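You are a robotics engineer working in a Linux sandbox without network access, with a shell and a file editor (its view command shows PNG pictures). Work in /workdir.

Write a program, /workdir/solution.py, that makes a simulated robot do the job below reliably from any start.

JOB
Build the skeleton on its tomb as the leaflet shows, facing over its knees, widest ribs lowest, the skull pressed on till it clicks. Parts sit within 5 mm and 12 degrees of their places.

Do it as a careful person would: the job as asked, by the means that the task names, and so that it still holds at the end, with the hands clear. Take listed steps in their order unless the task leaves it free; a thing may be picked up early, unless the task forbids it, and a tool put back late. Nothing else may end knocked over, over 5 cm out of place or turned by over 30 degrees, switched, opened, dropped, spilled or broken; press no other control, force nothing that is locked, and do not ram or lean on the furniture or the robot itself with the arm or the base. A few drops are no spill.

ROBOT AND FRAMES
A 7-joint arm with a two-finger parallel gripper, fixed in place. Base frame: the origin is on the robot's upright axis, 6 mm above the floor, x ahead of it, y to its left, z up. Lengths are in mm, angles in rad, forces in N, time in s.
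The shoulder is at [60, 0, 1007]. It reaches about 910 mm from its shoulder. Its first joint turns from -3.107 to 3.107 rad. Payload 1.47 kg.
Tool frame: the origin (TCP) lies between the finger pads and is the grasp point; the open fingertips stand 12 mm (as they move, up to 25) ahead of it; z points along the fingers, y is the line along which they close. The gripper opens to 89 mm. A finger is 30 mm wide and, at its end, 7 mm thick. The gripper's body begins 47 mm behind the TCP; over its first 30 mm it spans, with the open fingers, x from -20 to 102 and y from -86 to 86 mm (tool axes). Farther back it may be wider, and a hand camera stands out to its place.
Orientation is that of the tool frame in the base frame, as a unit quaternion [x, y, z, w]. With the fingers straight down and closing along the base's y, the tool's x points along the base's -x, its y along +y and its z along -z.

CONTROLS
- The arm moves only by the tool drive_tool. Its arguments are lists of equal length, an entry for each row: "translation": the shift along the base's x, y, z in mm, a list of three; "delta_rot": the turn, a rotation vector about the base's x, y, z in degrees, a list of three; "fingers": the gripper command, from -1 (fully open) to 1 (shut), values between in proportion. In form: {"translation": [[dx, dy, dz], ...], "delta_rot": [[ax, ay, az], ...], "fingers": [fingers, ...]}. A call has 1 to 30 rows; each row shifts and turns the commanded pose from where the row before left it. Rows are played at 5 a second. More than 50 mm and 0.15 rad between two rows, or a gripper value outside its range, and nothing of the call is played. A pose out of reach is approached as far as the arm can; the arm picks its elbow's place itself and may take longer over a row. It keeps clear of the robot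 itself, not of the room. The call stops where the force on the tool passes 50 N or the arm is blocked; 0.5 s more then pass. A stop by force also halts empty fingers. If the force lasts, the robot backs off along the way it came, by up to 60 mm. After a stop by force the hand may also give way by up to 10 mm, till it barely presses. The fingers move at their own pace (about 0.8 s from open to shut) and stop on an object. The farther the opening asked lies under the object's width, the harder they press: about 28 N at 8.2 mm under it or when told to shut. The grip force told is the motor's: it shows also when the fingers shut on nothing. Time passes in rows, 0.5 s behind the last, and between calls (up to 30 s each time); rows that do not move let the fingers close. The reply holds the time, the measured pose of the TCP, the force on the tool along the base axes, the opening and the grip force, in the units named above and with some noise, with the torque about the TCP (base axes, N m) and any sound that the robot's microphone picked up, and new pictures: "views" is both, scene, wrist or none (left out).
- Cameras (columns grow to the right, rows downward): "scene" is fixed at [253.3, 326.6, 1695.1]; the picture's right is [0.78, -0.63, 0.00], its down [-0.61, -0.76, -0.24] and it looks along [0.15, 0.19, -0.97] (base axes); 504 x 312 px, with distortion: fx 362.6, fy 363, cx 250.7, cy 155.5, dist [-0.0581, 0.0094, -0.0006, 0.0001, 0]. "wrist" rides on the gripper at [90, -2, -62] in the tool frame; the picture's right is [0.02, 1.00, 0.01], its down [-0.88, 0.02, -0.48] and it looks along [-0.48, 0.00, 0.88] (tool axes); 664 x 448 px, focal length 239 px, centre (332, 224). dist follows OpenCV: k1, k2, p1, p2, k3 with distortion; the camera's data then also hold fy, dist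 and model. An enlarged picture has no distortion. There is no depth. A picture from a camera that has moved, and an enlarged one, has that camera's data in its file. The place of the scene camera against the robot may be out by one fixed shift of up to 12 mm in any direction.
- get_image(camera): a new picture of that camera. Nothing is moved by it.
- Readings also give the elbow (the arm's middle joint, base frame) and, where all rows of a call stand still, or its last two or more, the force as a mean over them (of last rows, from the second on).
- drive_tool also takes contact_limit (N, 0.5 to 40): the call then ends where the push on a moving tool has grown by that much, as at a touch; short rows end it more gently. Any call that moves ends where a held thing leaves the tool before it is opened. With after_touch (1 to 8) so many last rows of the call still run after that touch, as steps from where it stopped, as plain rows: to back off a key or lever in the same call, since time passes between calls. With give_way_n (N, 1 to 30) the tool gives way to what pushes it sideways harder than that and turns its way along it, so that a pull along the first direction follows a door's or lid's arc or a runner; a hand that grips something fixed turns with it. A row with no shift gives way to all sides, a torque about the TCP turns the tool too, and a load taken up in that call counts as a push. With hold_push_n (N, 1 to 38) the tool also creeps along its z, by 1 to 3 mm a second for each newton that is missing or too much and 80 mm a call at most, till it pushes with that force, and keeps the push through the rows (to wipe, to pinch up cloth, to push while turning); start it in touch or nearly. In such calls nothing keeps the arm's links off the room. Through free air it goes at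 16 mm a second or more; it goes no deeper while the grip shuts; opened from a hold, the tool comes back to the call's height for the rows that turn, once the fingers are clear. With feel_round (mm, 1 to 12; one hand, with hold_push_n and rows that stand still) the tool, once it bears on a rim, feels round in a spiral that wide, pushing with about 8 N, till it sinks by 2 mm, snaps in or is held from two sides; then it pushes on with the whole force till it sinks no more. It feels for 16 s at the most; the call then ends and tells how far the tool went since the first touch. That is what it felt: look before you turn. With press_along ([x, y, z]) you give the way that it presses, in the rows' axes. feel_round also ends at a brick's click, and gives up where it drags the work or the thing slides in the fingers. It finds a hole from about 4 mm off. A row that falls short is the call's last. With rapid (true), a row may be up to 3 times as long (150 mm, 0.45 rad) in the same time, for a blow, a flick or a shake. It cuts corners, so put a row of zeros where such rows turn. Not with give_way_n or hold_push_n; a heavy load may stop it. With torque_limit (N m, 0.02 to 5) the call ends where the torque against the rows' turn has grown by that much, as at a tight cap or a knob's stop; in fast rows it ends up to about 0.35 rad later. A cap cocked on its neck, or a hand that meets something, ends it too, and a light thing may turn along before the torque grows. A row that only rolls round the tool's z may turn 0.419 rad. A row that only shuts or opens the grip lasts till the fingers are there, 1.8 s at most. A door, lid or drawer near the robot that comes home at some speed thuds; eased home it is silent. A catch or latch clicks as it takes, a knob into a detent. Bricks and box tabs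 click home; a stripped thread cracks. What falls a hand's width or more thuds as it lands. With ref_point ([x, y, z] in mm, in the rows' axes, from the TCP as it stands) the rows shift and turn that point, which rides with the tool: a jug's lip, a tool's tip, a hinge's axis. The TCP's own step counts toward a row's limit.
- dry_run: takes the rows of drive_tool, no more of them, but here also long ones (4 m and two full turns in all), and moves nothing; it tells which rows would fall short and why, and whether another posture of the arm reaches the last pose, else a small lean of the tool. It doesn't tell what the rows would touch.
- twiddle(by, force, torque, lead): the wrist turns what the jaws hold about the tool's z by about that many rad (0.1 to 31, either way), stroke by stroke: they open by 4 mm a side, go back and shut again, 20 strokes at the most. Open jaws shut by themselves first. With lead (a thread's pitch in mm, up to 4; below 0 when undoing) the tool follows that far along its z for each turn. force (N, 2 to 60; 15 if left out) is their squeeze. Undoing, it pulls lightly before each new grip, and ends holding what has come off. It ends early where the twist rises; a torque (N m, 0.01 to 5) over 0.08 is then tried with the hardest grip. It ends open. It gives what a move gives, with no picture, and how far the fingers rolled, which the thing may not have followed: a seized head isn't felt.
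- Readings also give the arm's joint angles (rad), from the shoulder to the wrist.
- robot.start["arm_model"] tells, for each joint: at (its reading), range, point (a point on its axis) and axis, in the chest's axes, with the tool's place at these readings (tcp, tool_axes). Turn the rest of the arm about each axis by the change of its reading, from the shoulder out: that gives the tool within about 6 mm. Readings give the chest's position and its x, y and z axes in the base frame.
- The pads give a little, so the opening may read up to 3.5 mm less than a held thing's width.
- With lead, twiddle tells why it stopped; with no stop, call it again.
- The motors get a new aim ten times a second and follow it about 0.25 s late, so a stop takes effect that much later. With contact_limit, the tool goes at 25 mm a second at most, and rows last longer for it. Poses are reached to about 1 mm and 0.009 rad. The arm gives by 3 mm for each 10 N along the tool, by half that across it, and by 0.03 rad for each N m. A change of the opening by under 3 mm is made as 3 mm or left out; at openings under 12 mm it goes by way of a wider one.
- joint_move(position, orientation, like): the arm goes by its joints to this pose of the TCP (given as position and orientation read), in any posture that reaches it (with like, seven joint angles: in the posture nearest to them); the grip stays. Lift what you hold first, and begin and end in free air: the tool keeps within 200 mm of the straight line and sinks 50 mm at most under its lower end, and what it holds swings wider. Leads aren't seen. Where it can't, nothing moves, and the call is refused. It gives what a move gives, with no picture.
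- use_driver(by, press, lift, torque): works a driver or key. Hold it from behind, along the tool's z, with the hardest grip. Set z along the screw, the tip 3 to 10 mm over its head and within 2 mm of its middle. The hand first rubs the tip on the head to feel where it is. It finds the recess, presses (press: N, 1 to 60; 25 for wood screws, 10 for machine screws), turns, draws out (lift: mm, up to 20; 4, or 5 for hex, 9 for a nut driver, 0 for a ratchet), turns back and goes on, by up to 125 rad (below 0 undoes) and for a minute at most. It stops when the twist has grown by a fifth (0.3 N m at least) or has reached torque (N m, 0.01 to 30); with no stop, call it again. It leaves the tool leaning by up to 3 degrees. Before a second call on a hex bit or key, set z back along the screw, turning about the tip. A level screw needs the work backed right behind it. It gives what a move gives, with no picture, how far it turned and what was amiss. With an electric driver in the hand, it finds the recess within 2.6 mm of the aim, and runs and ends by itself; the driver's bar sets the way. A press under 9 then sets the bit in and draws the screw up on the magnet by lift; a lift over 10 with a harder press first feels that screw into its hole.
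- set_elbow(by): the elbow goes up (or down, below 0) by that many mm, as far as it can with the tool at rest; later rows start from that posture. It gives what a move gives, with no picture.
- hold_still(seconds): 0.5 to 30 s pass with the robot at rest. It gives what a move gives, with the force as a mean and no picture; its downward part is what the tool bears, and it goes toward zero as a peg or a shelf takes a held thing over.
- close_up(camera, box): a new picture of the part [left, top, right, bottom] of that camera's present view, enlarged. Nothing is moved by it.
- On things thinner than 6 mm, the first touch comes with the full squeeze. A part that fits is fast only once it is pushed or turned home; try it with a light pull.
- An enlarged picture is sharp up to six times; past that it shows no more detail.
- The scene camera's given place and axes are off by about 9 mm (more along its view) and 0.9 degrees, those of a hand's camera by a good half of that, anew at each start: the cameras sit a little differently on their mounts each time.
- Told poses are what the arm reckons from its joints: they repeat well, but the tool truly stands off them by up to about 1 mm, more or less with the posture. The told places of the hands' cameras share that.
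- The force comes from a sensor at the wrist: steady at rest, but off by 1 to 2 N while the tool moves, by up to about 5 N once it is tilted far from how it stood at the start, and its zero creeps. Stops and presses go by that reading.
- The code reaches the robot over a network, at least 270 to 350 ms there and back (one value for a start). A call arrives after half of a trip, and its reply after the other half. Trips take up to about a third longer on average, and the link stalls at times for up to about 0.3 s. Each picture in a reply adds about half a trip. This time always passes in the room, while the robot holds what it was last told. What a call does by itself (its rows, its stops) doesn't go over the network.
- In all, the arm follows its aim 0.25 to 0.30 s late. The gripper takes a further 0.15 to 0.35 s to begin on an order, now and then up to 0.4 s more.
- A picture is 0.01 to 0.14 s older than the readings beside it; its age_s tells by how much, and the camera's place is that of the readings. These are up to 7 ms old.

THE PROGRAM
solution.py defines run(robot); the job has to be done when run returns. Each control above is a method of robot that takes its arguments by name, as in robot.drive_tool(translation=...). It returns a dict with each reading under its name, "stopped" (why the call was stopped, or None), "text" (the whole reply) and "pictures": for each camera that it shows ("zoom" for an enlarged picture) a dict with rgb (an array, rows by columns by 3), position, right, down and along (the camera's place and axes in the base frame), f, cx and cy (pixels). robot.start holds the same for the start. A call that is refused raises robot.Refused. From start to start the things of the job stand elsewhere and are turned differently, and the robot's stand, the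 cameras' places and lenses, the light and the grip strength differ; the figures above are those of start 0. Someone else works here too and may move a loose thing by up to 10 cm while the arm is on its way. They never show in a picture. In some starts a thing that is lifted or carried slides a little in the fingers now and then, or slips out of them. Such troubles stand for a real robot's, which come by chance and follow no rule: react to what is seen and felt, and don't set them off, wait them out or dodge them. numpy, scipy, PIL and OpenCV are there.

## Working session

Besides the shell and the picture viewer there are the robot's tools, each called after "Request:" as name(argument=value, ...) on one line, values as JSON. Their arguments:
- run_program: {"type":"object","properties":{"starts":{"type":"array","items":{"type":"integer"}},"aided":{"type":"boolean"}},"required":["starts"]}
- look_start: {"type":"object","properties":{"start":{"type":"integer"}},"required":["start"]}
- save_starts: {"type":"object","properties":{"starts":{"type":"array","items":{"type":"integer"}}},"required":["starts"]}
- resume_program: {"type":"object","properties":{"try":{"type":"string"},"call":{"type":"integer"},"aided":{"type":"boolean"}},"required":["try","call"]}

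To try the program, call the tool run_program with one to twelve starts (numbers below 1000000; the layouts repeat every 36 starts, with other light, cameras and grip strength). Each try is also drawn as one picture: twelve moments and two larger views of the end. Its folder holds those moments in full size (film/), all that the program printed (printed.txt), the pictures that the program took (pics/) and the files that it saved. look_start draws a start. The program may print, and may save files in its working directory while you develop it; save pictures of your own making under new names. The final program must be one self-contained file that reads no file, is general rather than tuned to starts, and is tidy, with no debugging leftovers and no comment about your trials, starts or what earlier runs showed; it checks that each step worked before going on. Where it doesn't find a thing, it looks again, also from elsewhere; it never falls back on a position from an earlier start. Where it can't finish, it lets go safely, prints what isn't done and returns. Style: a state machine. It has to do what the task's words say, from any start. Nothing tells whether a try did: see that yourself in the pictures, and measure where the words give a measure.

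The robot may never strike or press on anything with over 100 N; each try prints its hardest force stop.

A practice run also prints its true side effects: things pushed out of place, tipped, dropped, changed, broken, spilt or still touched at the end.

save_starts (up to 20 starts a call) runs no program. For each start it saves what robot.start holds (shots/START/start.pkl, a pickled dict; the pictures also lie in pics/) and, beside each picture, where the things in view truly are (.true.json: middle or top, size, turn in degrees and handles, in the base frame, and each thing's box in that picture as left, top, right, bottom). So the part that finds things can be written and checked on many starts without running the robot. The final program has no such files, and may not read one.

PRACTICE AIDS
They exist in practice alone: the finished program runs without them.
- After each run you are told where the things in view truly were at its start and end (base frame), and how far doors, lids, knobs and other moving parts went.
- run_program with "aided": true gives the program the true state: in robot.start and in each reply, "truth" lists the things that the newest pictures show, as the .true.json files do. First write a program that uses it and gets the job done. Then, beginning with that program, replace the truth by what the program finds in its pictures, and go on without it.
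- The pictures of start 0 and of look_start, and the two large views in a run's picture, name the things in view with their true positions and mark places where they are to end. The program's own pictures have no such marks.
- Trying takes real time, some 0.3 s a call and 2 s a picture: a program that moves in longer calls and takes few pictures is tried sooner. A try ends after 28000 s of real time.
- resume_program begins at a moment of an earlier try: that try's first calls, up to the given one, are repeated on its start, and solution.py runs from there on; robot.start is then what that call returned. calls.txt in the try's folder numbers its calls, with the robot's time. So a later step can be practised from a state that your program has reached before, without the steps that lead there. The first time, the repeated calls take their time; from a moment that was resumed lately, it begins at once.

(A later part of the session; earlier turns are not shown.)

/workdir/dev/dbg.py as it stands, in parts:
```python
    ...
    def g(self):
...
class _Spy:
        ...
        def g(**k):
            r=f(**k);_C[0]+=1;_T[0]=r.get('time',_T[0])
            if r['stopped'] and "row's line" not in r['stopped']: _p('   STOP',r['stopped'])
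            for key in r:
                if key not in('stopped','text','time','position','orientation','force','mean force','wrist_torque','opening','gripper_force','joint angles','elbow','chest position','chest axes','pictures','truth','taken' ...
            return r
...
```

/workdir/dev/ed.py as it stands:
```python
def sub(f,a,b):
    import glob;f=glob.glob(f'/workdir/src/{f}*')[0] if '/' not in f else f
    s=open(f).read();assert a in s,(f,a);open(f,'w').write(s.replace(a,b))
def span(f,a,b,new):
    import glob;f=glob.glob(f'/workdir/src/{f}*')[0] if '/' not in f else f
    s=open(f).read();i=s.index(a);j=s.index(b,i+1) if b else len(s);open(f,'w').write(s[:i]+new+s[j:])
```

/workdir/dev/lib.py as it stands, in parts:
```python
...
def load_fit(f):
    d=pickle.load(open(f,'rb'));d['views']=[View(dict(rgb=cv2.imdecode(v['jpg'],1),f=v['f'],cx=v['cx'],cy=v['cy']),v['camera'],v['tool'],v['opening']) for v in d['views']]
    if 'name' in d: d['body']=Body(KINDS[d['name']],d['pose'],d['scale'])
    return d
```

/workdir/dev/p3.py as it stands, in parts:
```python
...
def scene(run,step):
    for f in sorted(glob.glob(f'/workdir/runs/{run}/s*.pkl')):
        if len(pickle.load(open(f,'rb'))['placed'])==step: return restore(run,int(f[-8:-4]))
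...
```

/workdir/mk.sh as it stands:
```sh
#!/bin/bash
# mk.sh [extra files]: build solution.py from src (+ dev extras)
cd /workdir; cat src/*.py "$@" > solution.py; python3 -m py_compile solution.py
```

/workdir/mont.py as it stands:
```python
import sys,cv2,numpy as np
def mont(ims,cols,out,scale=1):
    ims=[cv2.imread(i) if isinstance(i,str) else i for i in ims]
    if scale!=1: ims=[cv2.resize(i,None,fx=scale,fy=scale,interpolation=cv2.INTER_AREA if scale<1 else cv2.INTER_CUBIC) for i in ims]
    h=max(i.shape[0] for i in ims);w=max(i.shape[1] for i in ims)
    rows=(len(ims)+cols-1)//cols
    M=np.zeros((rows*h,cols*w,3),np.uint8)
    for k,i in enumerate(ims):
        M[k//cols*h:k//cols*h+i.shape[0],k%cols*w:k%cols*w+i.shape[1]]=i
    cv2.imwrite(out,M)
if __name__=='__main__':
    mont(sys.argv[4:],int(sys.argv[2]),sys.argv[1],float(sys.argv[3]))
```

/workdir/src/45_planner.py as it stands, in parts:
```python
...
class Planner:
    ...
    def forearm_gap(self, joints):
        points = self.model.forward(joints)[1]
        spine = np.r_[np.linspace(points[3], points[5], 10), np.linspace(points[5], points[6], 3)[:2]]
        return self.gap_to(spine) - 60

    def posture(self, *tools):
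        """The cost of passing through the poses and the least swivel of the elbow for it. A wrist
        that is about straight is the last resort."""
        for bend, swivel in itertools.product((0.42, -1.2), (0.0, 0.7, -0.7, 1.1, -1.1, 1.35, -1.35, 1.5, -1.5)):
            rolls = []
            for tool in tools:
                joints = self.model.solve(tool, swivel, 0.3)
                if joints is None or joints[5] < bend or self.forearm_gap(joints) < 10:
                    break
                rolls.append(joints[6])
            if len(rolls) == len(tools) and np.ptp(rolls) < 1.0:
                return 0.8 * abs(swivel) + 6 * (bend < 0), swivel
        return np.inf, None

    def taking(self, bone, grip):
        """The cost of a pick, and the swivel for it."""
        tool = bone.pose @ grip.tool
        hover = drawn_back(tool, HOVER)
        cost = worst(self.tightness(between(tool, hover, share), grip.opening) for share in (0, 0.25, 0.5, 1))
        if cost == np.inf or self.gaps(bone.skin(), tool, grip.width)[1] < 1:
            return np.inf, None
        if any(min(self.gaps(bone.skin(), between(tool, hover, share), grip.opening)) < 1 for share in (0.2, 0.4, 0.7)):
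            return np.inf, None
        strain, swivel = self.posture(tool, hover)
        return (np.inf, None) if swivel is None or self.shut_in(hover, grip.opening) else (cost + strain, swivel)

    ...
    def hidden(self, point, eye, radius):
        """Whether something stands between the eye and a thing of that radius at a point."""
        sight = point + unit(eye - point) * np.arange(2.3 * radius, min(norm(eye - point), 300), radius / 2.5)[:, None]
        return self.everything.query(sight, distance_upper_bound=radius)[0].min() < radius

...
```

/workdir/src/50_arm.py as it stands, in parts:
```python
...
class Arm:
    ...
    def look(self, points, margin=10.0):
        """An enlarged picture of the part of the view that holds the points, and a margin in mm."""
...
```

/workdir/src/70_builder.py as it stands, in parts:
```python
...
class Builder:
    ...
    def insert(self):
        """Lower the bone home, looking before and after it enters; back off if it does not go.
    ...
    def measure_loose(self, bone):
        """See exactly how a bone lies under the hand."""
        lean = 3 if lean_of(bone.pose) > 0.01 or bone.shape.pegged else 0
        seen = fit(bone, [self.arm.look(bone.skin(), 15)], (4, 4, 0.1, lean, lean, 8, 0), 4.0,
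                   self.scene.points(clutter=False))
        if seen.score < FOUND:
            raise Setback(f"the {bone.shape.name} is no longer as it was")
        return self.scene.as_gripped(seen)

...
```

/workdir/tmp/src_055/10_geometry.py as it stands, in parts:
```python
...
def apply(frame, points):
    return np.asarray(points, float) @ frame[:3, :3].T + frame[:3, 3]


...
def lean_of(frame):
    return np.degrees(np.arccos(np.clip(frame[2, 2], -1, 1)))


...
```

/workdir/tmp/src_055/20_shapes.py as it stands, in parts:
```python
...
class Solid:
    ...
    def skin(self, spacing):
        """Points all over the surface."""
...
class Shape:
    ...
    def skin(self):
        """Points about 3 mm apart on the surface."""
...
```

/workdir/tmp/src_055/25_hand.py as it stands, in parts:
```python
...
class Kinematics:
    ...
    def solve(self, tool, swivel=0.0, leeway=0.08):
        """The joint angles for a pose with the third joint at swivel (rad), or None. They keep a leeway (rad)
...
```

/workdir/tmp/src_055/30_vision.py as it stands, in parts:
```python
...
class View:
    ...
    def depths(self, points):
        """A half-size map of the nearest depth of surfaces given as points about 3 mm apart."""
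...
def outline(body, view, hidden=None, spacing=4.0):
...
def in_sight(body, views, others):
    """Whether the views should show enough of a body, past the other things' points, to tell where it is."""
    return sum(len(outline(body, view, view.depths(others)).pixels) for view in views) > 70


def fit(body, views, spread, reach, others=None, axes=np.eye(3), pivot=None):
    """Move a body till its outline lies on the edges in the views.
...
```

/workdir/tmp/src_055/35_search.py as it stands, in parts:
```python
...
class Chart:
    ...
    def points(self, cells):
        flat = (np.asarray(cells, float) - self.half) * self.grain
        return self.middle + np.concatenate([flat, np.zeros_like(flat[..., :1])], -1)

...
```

View /workdir/runs/056_start181/f008.jpg

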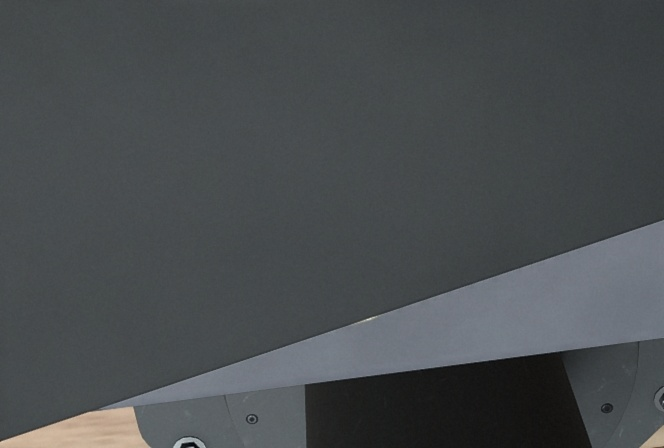

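```bash
cd /workdir && grep -n "def in_sight" -A12 src/30_vision.py; grep -n "def shows" -A10 src/30_vision.py; cat dev/p1.py; ls runs/056_start181/s0*.pkl | head -5; ls runs/056_start177/s0*.pkl | head -5; grep -h "measure_loose .* 0.00 d" runs/0[45]*/log.txt | wc -l;  grep -l "measure_loose .* 0.00 d" runs/0[45]*/log.txt
```

```text
197:def in_sight(body, views, others):
198-    """Whether the views should show enough of a body, past the other things' points, to tell where it is."""
199-    return sum(len(outline(body, view, view.depths(others)).pixels) for view in views) > 70
200-
201-
202-def fit(body, views, spread, reach, others=None, axes=np.eye(3), pivot=None):
203-    """Move a body till its outline lies on the edges in the views.
204-
205-    spread tells how far it may be off: three shifts and three turns (about pivot, along axes)
206-    and the scale. Edges are first sought within reach (mm). others are points on things that may hide it."""
207-    spread = np.r_[spread[:3], np.radians(spread[3:6]), spread[6]]
208-    masks = [None if others is None else view.depths(others) for view in views]
209-    pivot = body.position if pivot is None else pivot
46:    def shows(self, points, margin=3):
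47-        """Which points are inside the picture and not behind a finger."""
48-        pixels, depth = self.project(points)
49-        shown = (depth > 10) & (pixels > margin).all(1) & (pixels < self.size - 1 - margin).all(1)
50-        to_tool = inv(self.tool)
51-        eye = apply(to_tool, self.eye)
52-        way = apply(to_tool, points) - eye + 1e-9
53-        for low, high in finger_boxes(self.opening):
54-            one, other = (low - 0.7 - eye) / way, (high + 0.7 - eye) / way
55-            enters = np.minimum(one, other).max(1)
56-            shown &= (enters > 1) | (enters > np.maximum(one, other).min(1))
# offline planning on the true layouts
from lib import *
N={'pelvis':PELVIS,'vertebra':VERTEBRA,'wide rib ring':WIDE_RIBS,'middle rib ring':MIDDLE_RIBS,'narrow rib ring':NARROW_RIBS,'shoulder bone':SHOULDERS,'skull':SKULL}
class R: Refused=KeyError
def make(s):
    r=R();r.start=pickle.load(open(f'/workdir/shots/{s}/start.pkl','rb'));B=Builder(r);S=B.scene;TT=truth(s);T={t['name']:t for t in TT}
    if 'stone tomb' not in T: return None
    t=T['stone tomb'];z=t['foot_top_z'][0];k=t['size'][2]/179;S.middle[2]=z
    S.tomb=Body(TOMB,standing([*t['centre'][:2],z],t['yaw']),k)
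    def body(kind,t,zz):
        sk=kind.skin()*k;c=(sk.min(0)+sk.max(0))/2*[1,1,0]
        return Body(kind,standing([*t['centre'][:2],zz],t['yaw'])@pose(-c),k)
    S.loose=[body(N[t['name']],t,z) for t in TT if t['name'] in N]
    legs=[body(LEG,t,z+70*k) for t in TT if t['name']=='skeleton leg']
    if len(legs)<2: return None
    P=legs[0].pose.copy();P[:3,3]=(legs[0].position+legs[1].position)/2
    S.holder=Body(HOLDER,P@shift(0,44*k-2,-70*k),k)
    S.loose+=[Body(kd,S.holder.pose@pose(np.array(p)*k)@(turn('x',3.3) if kd is LEG else turn('y',3.3)),k) for kd,p in zip((LEG,LEG,ARM,ARM),HOLDER_SOCKETS)]
    S.chart=Chart(S.middle,520,4.);P=S.points();S.inland=ndimage.distance_transform_edt(ndimage.binary_dilation(S.chart.hull(P),iterations=8))*4
    return B
def restore(run,call):
    r=R();r.start=pickle.load(open(f'/workdir/shots/{int(run.split("start")[1])%36%24}/start.pkl','rb'));B=Builder(r);S=B.scene;d=pickle.load(open(f'/workdir/runs/{run}/s{call:04d}.pkl','rb'))
    S.middle=d['middle'];S.tomb=Body(TOMB,*d['tomb'][1:]);S.holder=Body(HOLDER,*d['holder'][1:]);S.loose=[Body(KINDS[x[0]],*x[1:]) for x in d['loose']]
    S.placed,S.clutter,S.inland,S.chart,B.arm.clicked=d['placed'],d['clutter'],d['inland'],Chart(d['chart'],520,4.),d['home'];return B
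if __name__=='__main__':
  for s in map(int,sys.argv[1:]):
    B=make(s)
    if not B: print(s,'incomplete');continue
    S=B.scene;out=[];t0=time.time()
    out.append(f'r{B.arm.model.reach(S.tomb.point(POST)):.0f}');B.surveyor.survey=lambda:0;first=B.survey();B.skull_home=B.arm.clicked=True
    while B.step<12 and len(out)<20:
        st=B.step
        try:
            r=first if first is State.MOVE_TOMB else B.choose();first=None
            if r is State.MOVE_TOMB:
                a,b=Planner(B.arm,S,S.tomb).tomb_move();o=S.tomb.pose;S.tomb.pose=b@inv(a)@o;out.append(f'TOMB({distance(o,S.tomb.pose):.0f},{norm(rotation_between(a,b)):.0f},s{S.scale:.2f})');continue
            if r is State.NUDGE: b,_,u,v,_=B.plan_nudge();b.pose=pose((v-u)[:3,3]*.8)@b.pose;out.append('NUDGE');continue
            if r is not State.APPROACH: out.append(r.name);raise Setback('')
            p=B.plan
            if not p.goal.slide: p.bone.pose=p.goal.pose;out.append('ASIDE:'+p.bone.shape.name[:4]);continue
            S.loose.remove(p.bone);st=p.goal.step
            out.append(f'{lean_of(p.goal.pose@p.grip.tool@DOWN):.0f}/{tip_reach(p.grip.width)-p.grip.middle[2]:.0f}'+(f'/{p.cost:.0f}' if p.cost>3.5 else '')+('D' if p.goal.cost else '')+('s' if p.pick_swivel or p.place_swivel else ''))
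        except Setback as e: out.append('NOWAY' if 'way' in str(e) else str(e))
        S.placed[st]=inv(S.tomb.pose)@S.place(st).pose
    print(s,*out,f'{time.time()-t0:.0f}s',flush=True)
runs/056_start181/s0093.pkl
runs/056_start181/s0147.pkl
runs/056_start181/s0202.pkl
runs/056_start181/s0258.pkl
runs/056_start181/s0362.pkl
runs/056_start177/s0087.pkl
runs/056_start177/s0115.pkl
runs/056_start177/s0143.pkl
runs/056_start177/s0288.pkl
runs/056_start177/s0401.pkl
4
runs/054_start145/log.txt
runs/056_start181/log.txt
```

```bash
cd /workdir && cat > dev/q20.py <<'E'
import glob,re,numpy as np
for f in sorted(glob.glob('/workdir/runs/0[45]*/log.txt')):
    L=open(f).read().split('\n');st=''
    for i,l in enumerate(L):
        m=re.match(r'\[\d+s c\d+\] (\w+) step (\d+)',l)
        if m: st=m.group(1)+m.group(2)
        m=re.search(r'-> (\[.*?\]) lean (\d+) \((.*?)\) want \[(.*?)\] got \[(.*?)\] (c\d+)',l)
        if m and st[:5] in('APPRO','CARRY','NUDGE'):
            w=np.array(m.group(4).split(),float);g=np.array(m.group(5).split(),float)
            stop=any('stopped on its way' in x for x in L[i:i+22])
            if w[5]<0.42 or g[5]<0.2: print(f[14:-8],st,m.group(2),m.group(3),w[[2,3,4,5]],g[[2,3,4,5]],'STOP' if stop else '')
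E
python3 dev/q20.py | tail -50; ls -d runs/0[45]*/log.txt | wc -l; grep -c "stopped on its way" runs/0[45]*/printed.txt | grep -v ":0"
```

```text
041_start73 APPROACH0 15 0.0, [ 0.    2.79 -0.29  0.27] [ 0.1   2.8  -0.24  0.26] 
041_start76 APPROACH1 35 1.35, [ 1.35  2.48 -2.01  0.56] [ 0.13  2.67 -0.3  -0.38] 
041_start76 CARRY1 55 0.0, [ 0.    1.96 -1.98  0.55] [-0.3   1.91  1.23 -0.57] 
041_start81 APPROACH10 40 0.7, [ 0.7   2.83 -2.35  0.18] [ 0.23  2.86 -2.26  0.26] 
042_start92 APPROACH10 56 0.0, [ 0.    2.07 -0.09 -0.52] [-0.19  2.06 -0.26 -0.53] 
044_start73 APPROACH1 55 1.1, [ 1.1   2.62 -2.74  0.68] [ 0.76  2.71  0.43 -1.27] 
046_start73 APPROACH1 51 1.1, [ 1.1   2.52 -2.73  0.53] [ 0.79  2.69  0.41 -1.04] 
049_start69 APPROACH2 30 1.5, [ 1.5   2.56 -1.72  0.53] [ 2.04  2.46 -1.77 -0.23] 
051_start105 APPROACH2 30 1.5, [ 1.5   2.56 -1.71  0.51] [ 2.02  2.45 -1.8  -0.24] 
051_start128 APPROACH10 56 0.0, [ 0.    2.08 -0.09 -0.52] [-0.21  2.07 -0.26 -0.53] 
051_start130 CARRY2 35 0.0, [0.   2.38 0.41 0.23] [-0.05  2.38  0.41  0.23] 
054_start144 APPROACH2 40 1.35, [ 1.35  2.53 -2.21  0.6 ] [ 2.32  2.72 -0.31 -0.58] 
054_start145 APPROACH0 25 0.0, [0.   2.84 1.19 0.04] [-0.49  2.9   0.84 -0.03] STOP
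054_start145 CARRY0 25 0.0, [ 0.    1.3  -0.42  1.21] [-1.62  2.55  1.74 -0.48] STOP
055_start177 APPROACH2 30 1.5, [ 1.5   2.57 -1.72  0.51] [ 2.05  2.46 -1.78 -0.23] STOP
055_start177 CARRY2 30 0.0, [ 0.    1.75 -0.57  1.19] [ 0.94  1.9  -1.66 -1.66] STOP
056_start180 APPROACH2 40 1.35, [ 1.35  2.52 -2.21  0.6 ] [ 2.33  2.72 -0.32 -0.58] 
056_start181 APPROACH0 25 0.0, [0.   2.84 1.18 0.04] [-0.51  2.9   0.84 -0.04] STOP
056_start181 CARRY0 25 0.0, [ 0.    1.32 -0.42  1.19] [-1.63  2.57  1.66 -0.49] STOP
81
runs/047_start26/printed.txt:1
runs/048_start26/printed.txt:1
runs/054_start145/printed.txt:1
runs/055_start177/printed.txt:4
runs/056_start181/printed.txt:5
```

```bash
cd /workdir && cat > dev/q21.py <<'E'
import glob,re,numpy as np
rolls=[]
for f in sorted(glob.glob('/workdir/runs/0[345]*/log.txt')):
    L=open(f).read().split('\n');st='';P=open(f.replace('log.txt','printed.txt')).read();last=None
    ev=[]
    for i,l in enumerate(L):
        m=re.match(r'\[(\d+)s c\d+\] (\w+) step (\d+)',l)
        if m: st=m.group(2)+m.group(3)
        m=re.search(r'got \[(.*?)\]',l)
        if m:
            g=np.array(m.group(1).split(),float)
            if st.startswith('CARRY') and last is not None and '/05' in f: rolls.append((int(st[5:]),abs(g[6]-last[6])))
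            last=g
        if '!!' in l and ('slipped out' in l or 'no longer in the fingers' in l):
            z=next((re.search(r'travel \[(.*?)\]',x).group(1).split()[2] for x in L[i:] if 'travel [' in x),'?')
            ev.append(f'{st}@{z}')
    if ev: print(f[14:-8],*ev,'' if 'All bones' in P else 'FAILED')
R=np.array(rolls)
for s in range(12): print(s,np.percentile(R[R[:,0]==s,1],(25,50,75,95)).round(1))
E
python3 dev/q21.py | tail -70
```

```text
030_start10 CARRY0@978. INSERT3@979. INSERT7@985. CARRY8@901. CARRY11@870. 
030_start15 INSERT3@948. CARRY6@870. INSERT7@957. CARRY9@907. FAILED
031_start15 CARRY8@983. CARRY8@898. 
031_start18 CARRY7@946. CARRY9@892. 
031_start2 CARRY7@815. CARRY10@937. CARRY10@966. 
031_start20 CARRY10@928. 
031_start22 CARRY2@918. FAILED
032_start22 CARRY6@934. 
032_start36 CARRY3@868. CARRY4@965. FAILED
032_start37 CARRY2@846. 
032_start40 CARRY3@975. FAILED
032_start43 CARRY3@875. FAILED
032_start47 CARRY2@870. CARRY2@820. CARRY5@922. CARRY8@1005. 
035_start36 CARRY1@914. 
035_start38 CARRY10@937. 
035_start40 CARRY3@924. 
035_start43 CARRY7@940. 
035_start47 GRIP0@900. CARRY4@852. FAILED
035_start51 INSERT1@880. CARRY1@966. CARRY3@871. CARRY4@982. CARRY10@1005. 
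035_start54 CARRY3@1003. FAILED
037_start40 CARRY6@995. CARRY9@881. FAILED
037_start51 CARRY9@905. 
037_start57 CARRY8@1000. 
037_start58 CARRY6@848. 
039_start73 CARRY0@976. FAILED
039_start75 CARRY2@874. CARRY3@974. CARRY5@823. CARRY10@1017. 
039_start77 CARRY3@997. CARRY6@926. CARRY11@939. 
039_start78 CARRY1@935. CARRY3@880. CARRY6@860. 
039_start80 CARRY0@928. CARRY4@860. CARRY8@998. 
039_start81 CARRY0@913. CARRY2@917. CARRY8@824. CARRY10@929. 
039_start82 CARRY0@928. CARRY4@905. CARRY8@828. 
039_start86 CARRY1@923. CARRY3@849. FAILED
041_start73 CARRY0@1006. FAILED
041_start74 CARRY1@986. FAILED
041_start76 CARRY1@967. CARRY3@894. CARRY6@842. CARRY11@937. 
041_start79 CARRY1@1075. CARRY3@901. CARRY6@928. 
041_start81 CARRY0@913. CARRY2@917. CARRY8@824. CARRY10@929. 
041_start86 CARRY1@925. CARRY3@875. CARRY6@1009. 
048_start26 CARRY7@1002. CARRY7@959. 
049_start61 CARRY5@890. 
049_start69 CARRY3@835. 
051_start130 CARRY2@918. 
054_start145 RECOVER0@889. 
054_start147 CARRY6@872. 
054_start151 CARRY7@853. 
054_start153 CARRY7@912. 
054_start156 CARRY8@836. 
054_start157 CARRY2@877. CARRY4@906. CARRY6@830. CARRY7@830. 
055_start168 CARRY6@860. 
055_start169 INSERT0@892. CARRY1@870. 
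055_start172 CARRY6@924. CARRY10@1001. 
055_start178 CARRY8@856. 
056_start177 CARRY2@966. FAILED
0 [0.5 1.2 1.9 3.1]
1 [0.4 1.1 1.6 2.8]
2 [0.4 1.3 4.1 4.8]
3 [0.8 1.3 2.1 3.7]
4 [1.4 1.9 2.8 3.6]
5 [0.6 2.  3.2 4.3]
6 [0.5 1.3 2.1 3.5]
7 [0.4 1.2 2.6 3.7]
8 [0.7 1.5 2.2 3.1]
9 [1.2 2.2 3.5 4.3]
10 [0.4 1.2 2.9 4.1]
11 [0.5 2.  3.2 3.7]
```

```bash
cd /workdir && python3 - <<'E'
import sys;sys.path.insert(0,'dev')
from ed import *
sub('45','''        """The cost of passing through the poses and the least swivel of the elbow for it. A wrist
        that is about straight is the last resort."""
        for bend, swivel in itertools.product((0.42, -1.2), (0.0, 0.7, -0.7, 1.1, -1.1, 1.35, -1.35, 1.5, -1.5)):
            rolls = []
            for tool in tools:
                joints = self.model.solve(tool, swivel, 0.3)
                if joints is None or joints[5] < bend or self.forearm_gap(joints) < 10:
                    break
                rolls.append(joints[6])
            if len(rolls) == len(tools) and np.ptp(rolls) < 1.0:
                return 0.8 * abs(swivel) + 6 * (bend < 0), swivel
''','''        """The cost of passing through the poses and the least swivel of the elbow for it. A wrist
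        that is about straight, or bent backward, is the last resort."""
        for odd, swivel in itertools.product((False, True), (0.0, 0.7, -0.7, 1.1, -1.1, 1.35, -1.35, 1.5, -1.5)):
            rolls = []
            for tool in tools:
                joints = self.model.solve(tool, swivel, 0.3)
                if joints is None or joints[5] < -1.2 or self.forearm_gap(joints) < 10:
                    break
                if not odd and (joints[5] < 0.42 or abs(joints[4]) > 1.1 + 0.7 * joints[5]):
                    break
                rolls.append(joints[6])
            if len(rolls) == len(tools) and np.ptp(rolls) < 1.0:
                return 0.8 * abs(swivel) + 6 * odd, swivel
''')
sub('45','''        strain, swivel = self.posture(tool, hover)
        return (np.inf''','''        cost += 3 * self.hidden(bone.middle, apply(hover, self.mount[:3, 3]), 6)
        strain, swivel = self.posture(tool, hover)
        return (np.inf''')
sub('70','''        """See exactly how a bone lies under the hand."""
        lean = 3 if lean_of(bone.pose) > 0.01 or bone.shape.pegged else 0
        seen = fit(bone, [self.arm.look(bone.skin(), 15)], (4, 4, 0.1, lean, lean, 8, 0), 4.0,
                   self.scene.points(clutter=False))
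''','''        """See exactly how a bone lies under the hand, unless it is hidden from there."""
        views, others = [self.arm.look(bone.skin(), 15)], self.scene.points(clutter=False)
        if not in_sight(bone, views, others):
            return bone
        lean = 3 if lean_of(bone.pose) > 0.01 or bone.shape.pegged else 0
        seen = fit(bone, views, (4, 4, 0.1, lean, lean, 8, 0), 4.0, others)
''')
E
awk 'length>120' src/*.py
cat > dev/q22.py <<'E'
import glob,re,numpy as np
A=[]
for f in sorted(glob.glob('/workdir/runs/0[45]*/log.txt')):
    for l in open(f):
        m=re.search(r'lean (\d+) \((.*?)\) want \[(.*?)\] got \[(.*?)\] (c\d+)',l)
        if m:
            w=np.array(m.group(3).split(),float);g=np.array(m.group(4).split(),float)
            if abs(w[4])>1.3: A.append((*w[2:6].round(1),np.abs(w-g).max().round(1)))
from collections import Counter
for k,v in sorted(Counter(A).items(),key=lambda kv:kv[0][3]): print([float(x) for x in k],v,'odd' if abs(k[2])>1.1+.7*k[3] else '',end='; ')
E
python3 dev/q22.py
cat > dev/q23.py <<'E'
from lib import *
import re
n=[]
for f in sorted(glob.glob('/workdir/runs/05[56]*/log.txt')):
    for l in open(f):
        m=re.search(r'fit#(\d+) measure_loose (.*?) ([01]\.\d\d)',l)
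        if m:
            d=load_fit(f.replace('log.txt',f'f{int(m.group(1)):03d}.pkl'));v=d['views'][0]
            n.append((len(outline(d['body'],v,v.depths(d['others'])).pixels),m.group(2),m.group(3)))
print(sorted(n)[:25])
E
cd dev; python3 q23.py
```

```text
[0.7, 2.8, -2.4, 0.2, 0.5] 1 odd; [0.0, 2.1, -1.4, 0.4, 0.1] 1 odd; [0.0, 2.7, -1.9, 0.4, 0.1] 2 odd; [0.0, 2.4, 1.9, 0.4, 0.0] 3 odd; [0.0, 2.5, 2.0, 0.4, 0.0] 1 odd; [0.0, 2.1, -2.0, 0.5, 0.0] 1 odd; [0.0, 2.3, 1.7, 0.5, 0.2] 1 odd; [0.7, 2.4, -2.6, 0.5, 0.0] 1 odd; [0.0, 2.4, -2.3, 0.5, 0.0] 1 odd; [1.1, 2.5, -2.7, 0.5, 3.1] 1 odd; [1.5, 2.6, -1.7, 0.5, 0.8] 3 odd; [0.0, 2.7, -1.3, 0.5, 0.1] 2 ; [0.0, 2.7, 1.3, 0.5, 0.1] 3 ; [1.4, 2.5, -2.0, 0.6, 1.7] 1 odd; [0.0, 2.0, -2.0, 0.6, 3.2] 1 odd; [0.0, 2.3, -1.5, 0.6, 0.0] 1 ; [-0.7, 2.0, 1.5, 0.6, 0.2] 1 ; [1.4, 2.5, -2.2, 0.6, 1.9] 2 odd; [-0.7, 2.1, 1.7, 0.6, 0.2] 1 odd; [0.0, 2.3, -1.8, 0.6, 0.0] 1 odd; [0.7, 2.0, -1.3, 0.6, 0.1] 1 ; [0.0, 2.7, 1.4, 0.6, 0.0] 1 ; [1.1, 2.6, -2.7, 0.7, 3.2] 1 odd; [1.1, 2.8, -2.1, 0.8, 0.3] 1 odd; [0.0, 1.8, -1.4, 0.8, 2.2] 1 ; [0.0, 2.7, 1.4, 0.9, 0.0] 1 ; [0.0, 1.9, -1.4, 0.9, 0.1] 1 ; [0.0, 2.0, -1.5, 1.0, 0.1] 1 ; [(0, 'vertebra', '0.00'), (0, 'vertebra', '0.00'), (0, 'vertebra', '0.00'), (164, 'arm', '0.99'), (165, 'arm', '1.00'), (168, 'arm', '1.00'), (168, 'leg', '0.91'), (168, 'leg', '0.95'), (168, 'leg', '0.96'), (168, 'leg', '0.97'), (169, 'leg', '0.96'), (171, 'leg', '0.94'), (171, 'leg', '0.97'), (172, 'leg', '0.94'), (172, 'leg', '0.95'), (172, 'leg', '0.96'), (173, 'leg', '0.90'), (173, 'leg', '0.95'), (174, 'leg', '0.89'), (174, 'leg', '0.98'), (175, 'leg', '0.89'), (176, 'leg', '0.95'), (177, 'leg', '0.88'), (177, 'leg', '0.94'), (179, 'leg', '0.97')]
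```

```bash
cd /workdir && python3 - <<'E'
import sys;sys.path.insert(0,'dev')
from ed import *
sub('45','abs(joints[4]) > 1.1 + 0.7 * joints[5]','abs(joints[4]) > np.pi / 2')
E
nproc; ls shots | tr '\n' ' '; cd dev; (ls ../shots | sort -n | xargs -P4 -n1 env OMP_NUM_THREADS=1 python3 p1.py | sort -n > ../tmp/p_new.txt); cat ../tmp/p_new.txt | cut -c1-170 | head -3
```

```text
2
0 1 10 11 12 13 14 15 16 17 18 19 2 20 21 22 23 3 36 3605 37 38 39 4 40 41 44 46 5 6 7 72 73 8 80 9 
Still running in the background as job /tmp/bash_jobs.1000/51b7e1086ca9 (pid 17431).
```

```bash
cd /workdir; cut -c1-170 tmp/p_new.txt | head -26; grep -c "NOWAY\|NUDGE" tmp/p_new.txt; ./mk.sh dev/dbg.py
```

```text
0 r619 5/6 5/6 30/7/4s 10/5/4D 0/7D 5/6 0/7 0/7 5/5 10/14 0/11 5/14 115s
1 r475 ASIDE:vert 5/7 5/6 40/9 5/7D 5/7D 15/4 5/7 0/8 5/6 10/14s 0/11 5/14 194s
2 r644 5/4/6s 5/3s 30/6 5/7D 5/7D 25/6 5/7 0/8 NUDGE 5/6 0/14 0/11 0/14 147s
3 r486 5/6 5/6 30/8/4s 0/8D 5/6D 10/6 5/6 5/6 0/7 0/14 0/11 0/14 106s
4 r632 5/7 5/6 35/9/8 5/7D 10/5D 20/5 5/7 5/7 5/6 0/14 20/11/6 5/14/5 315s
5 r576 5/6 5/6 40/8s 0/8D 0/8D 15/5 5/6 5/6 0/7 0/14 0/11 0/14 91s
6 r577 ASIDE:vert 0/5/4 0/5 5/6/15D 0/8D 5/7D 15/6 5/7 5/7 0/7 10/14 5/11 0/14 160s
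7 r438 5/7 5/6 30/7 5/7D 0/8D 45/5/6 5/7 5/7 5/6 10/14s 0/11 0/14 118s
8 r541 TOMB(28,0,s0.96) 5/6/4 5/6 35/10/4s 5/6D 0/7D 5/6 0/7 0/7 0/6 0/14s 0/11 0/14s 107s
9 r452 5/5 5/5 40/9 5/6D 0/7D 5/6 0/7 5/6 0/6 0/14 0/14 5/14 111s
10 r537 TOMB(46,27,s1.08) 5/7 5/7 40/9/14 5/7D 10/5D 15/5 0/8 20/5 0/7 5/14 0/8s 0/14 145s
11 r554 5/7 5/6 40/8 0/8D 5/7D 30/6 5/7 5/7 10/4s 10/11s 5/11 0/14 105s
12 r559 5/5 5/5 35/7 5/6D 0/7D 5/6 0/7 0/7 0/6 5/14 0/14 0/14 114s
13 r540 ASIDE:shou 5/5 5/5 35/9/4s 5/6D 0/7D 5/6 0/7 0/7 0/6 0/14 0/11s 0/14 112s
14 r522 5/7 0/5 35/8 5/7D 5/7D 15/6 5/7 5/7 5/6 0/14 0/8s 0/14 148s
15 r564 5/6 5/5 40/9 5/6D 5/6D 5/6 0/7 0/7 0/6 0/14 0/11 0/14 109s
16 r627 5/7 5/6 40/8 0/8D 5/7D 10/6 5/7 0/8/4s 0/7 0/14 5/11 0/14 102s
17 r501 ASIDE:narr 5/7/4s 5/7s 40/9 5/7D 5/7D 30/6 5/7 5/7 0/7 0/14 5/11 0/14 135s
18 r507 ASIDE:wide 0/5 5/6 10/8/15D 5/7D 10/6D 10/3 5/7 5/7 0/7 5/5 5/11 0/14 119s
19 r467 5/6 5/6 30/6s 0/8D 0/8D 15/5 15/5 5/6 5/5 0/14 0/11 5/14s 146s
20 r592 5/5 5/5 35/7s 5/6D 0/7D 5/6 5/6 0/7 0/6 0/14 0/14/10 56/5/16 161s
21 r526 TOMB(36,0,s1.02) 5/6/5 5/6 30/8 0/8D 0/5/4D 15/5 5/7 5/7 0/7 0/14s 0/8s 0/14 135s
22 r568 5/6 0/4 35/9 0/8D 5/7D 15/5 5/7 5/7 0/7 15/11s 0/11 0/14 94s
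23 r472 5/5 5/5 35/7 5/6D 0/7D 5/6 0/7 0/7 0/6 15/14s 5/11 0/14 65s
36 r620 5/6 5/6 30/7/4s 10/5/4D 0/7D 5/6 0/7 0/7 5/5 10/14 0/11 5/14 104s
37 r475 ASIDE:vert 5/6/4 5/7 35/9 5/7D 5/7D 15/4 5/7 0/8 5/6 10/14s 0/11 5/14 174s
2
```

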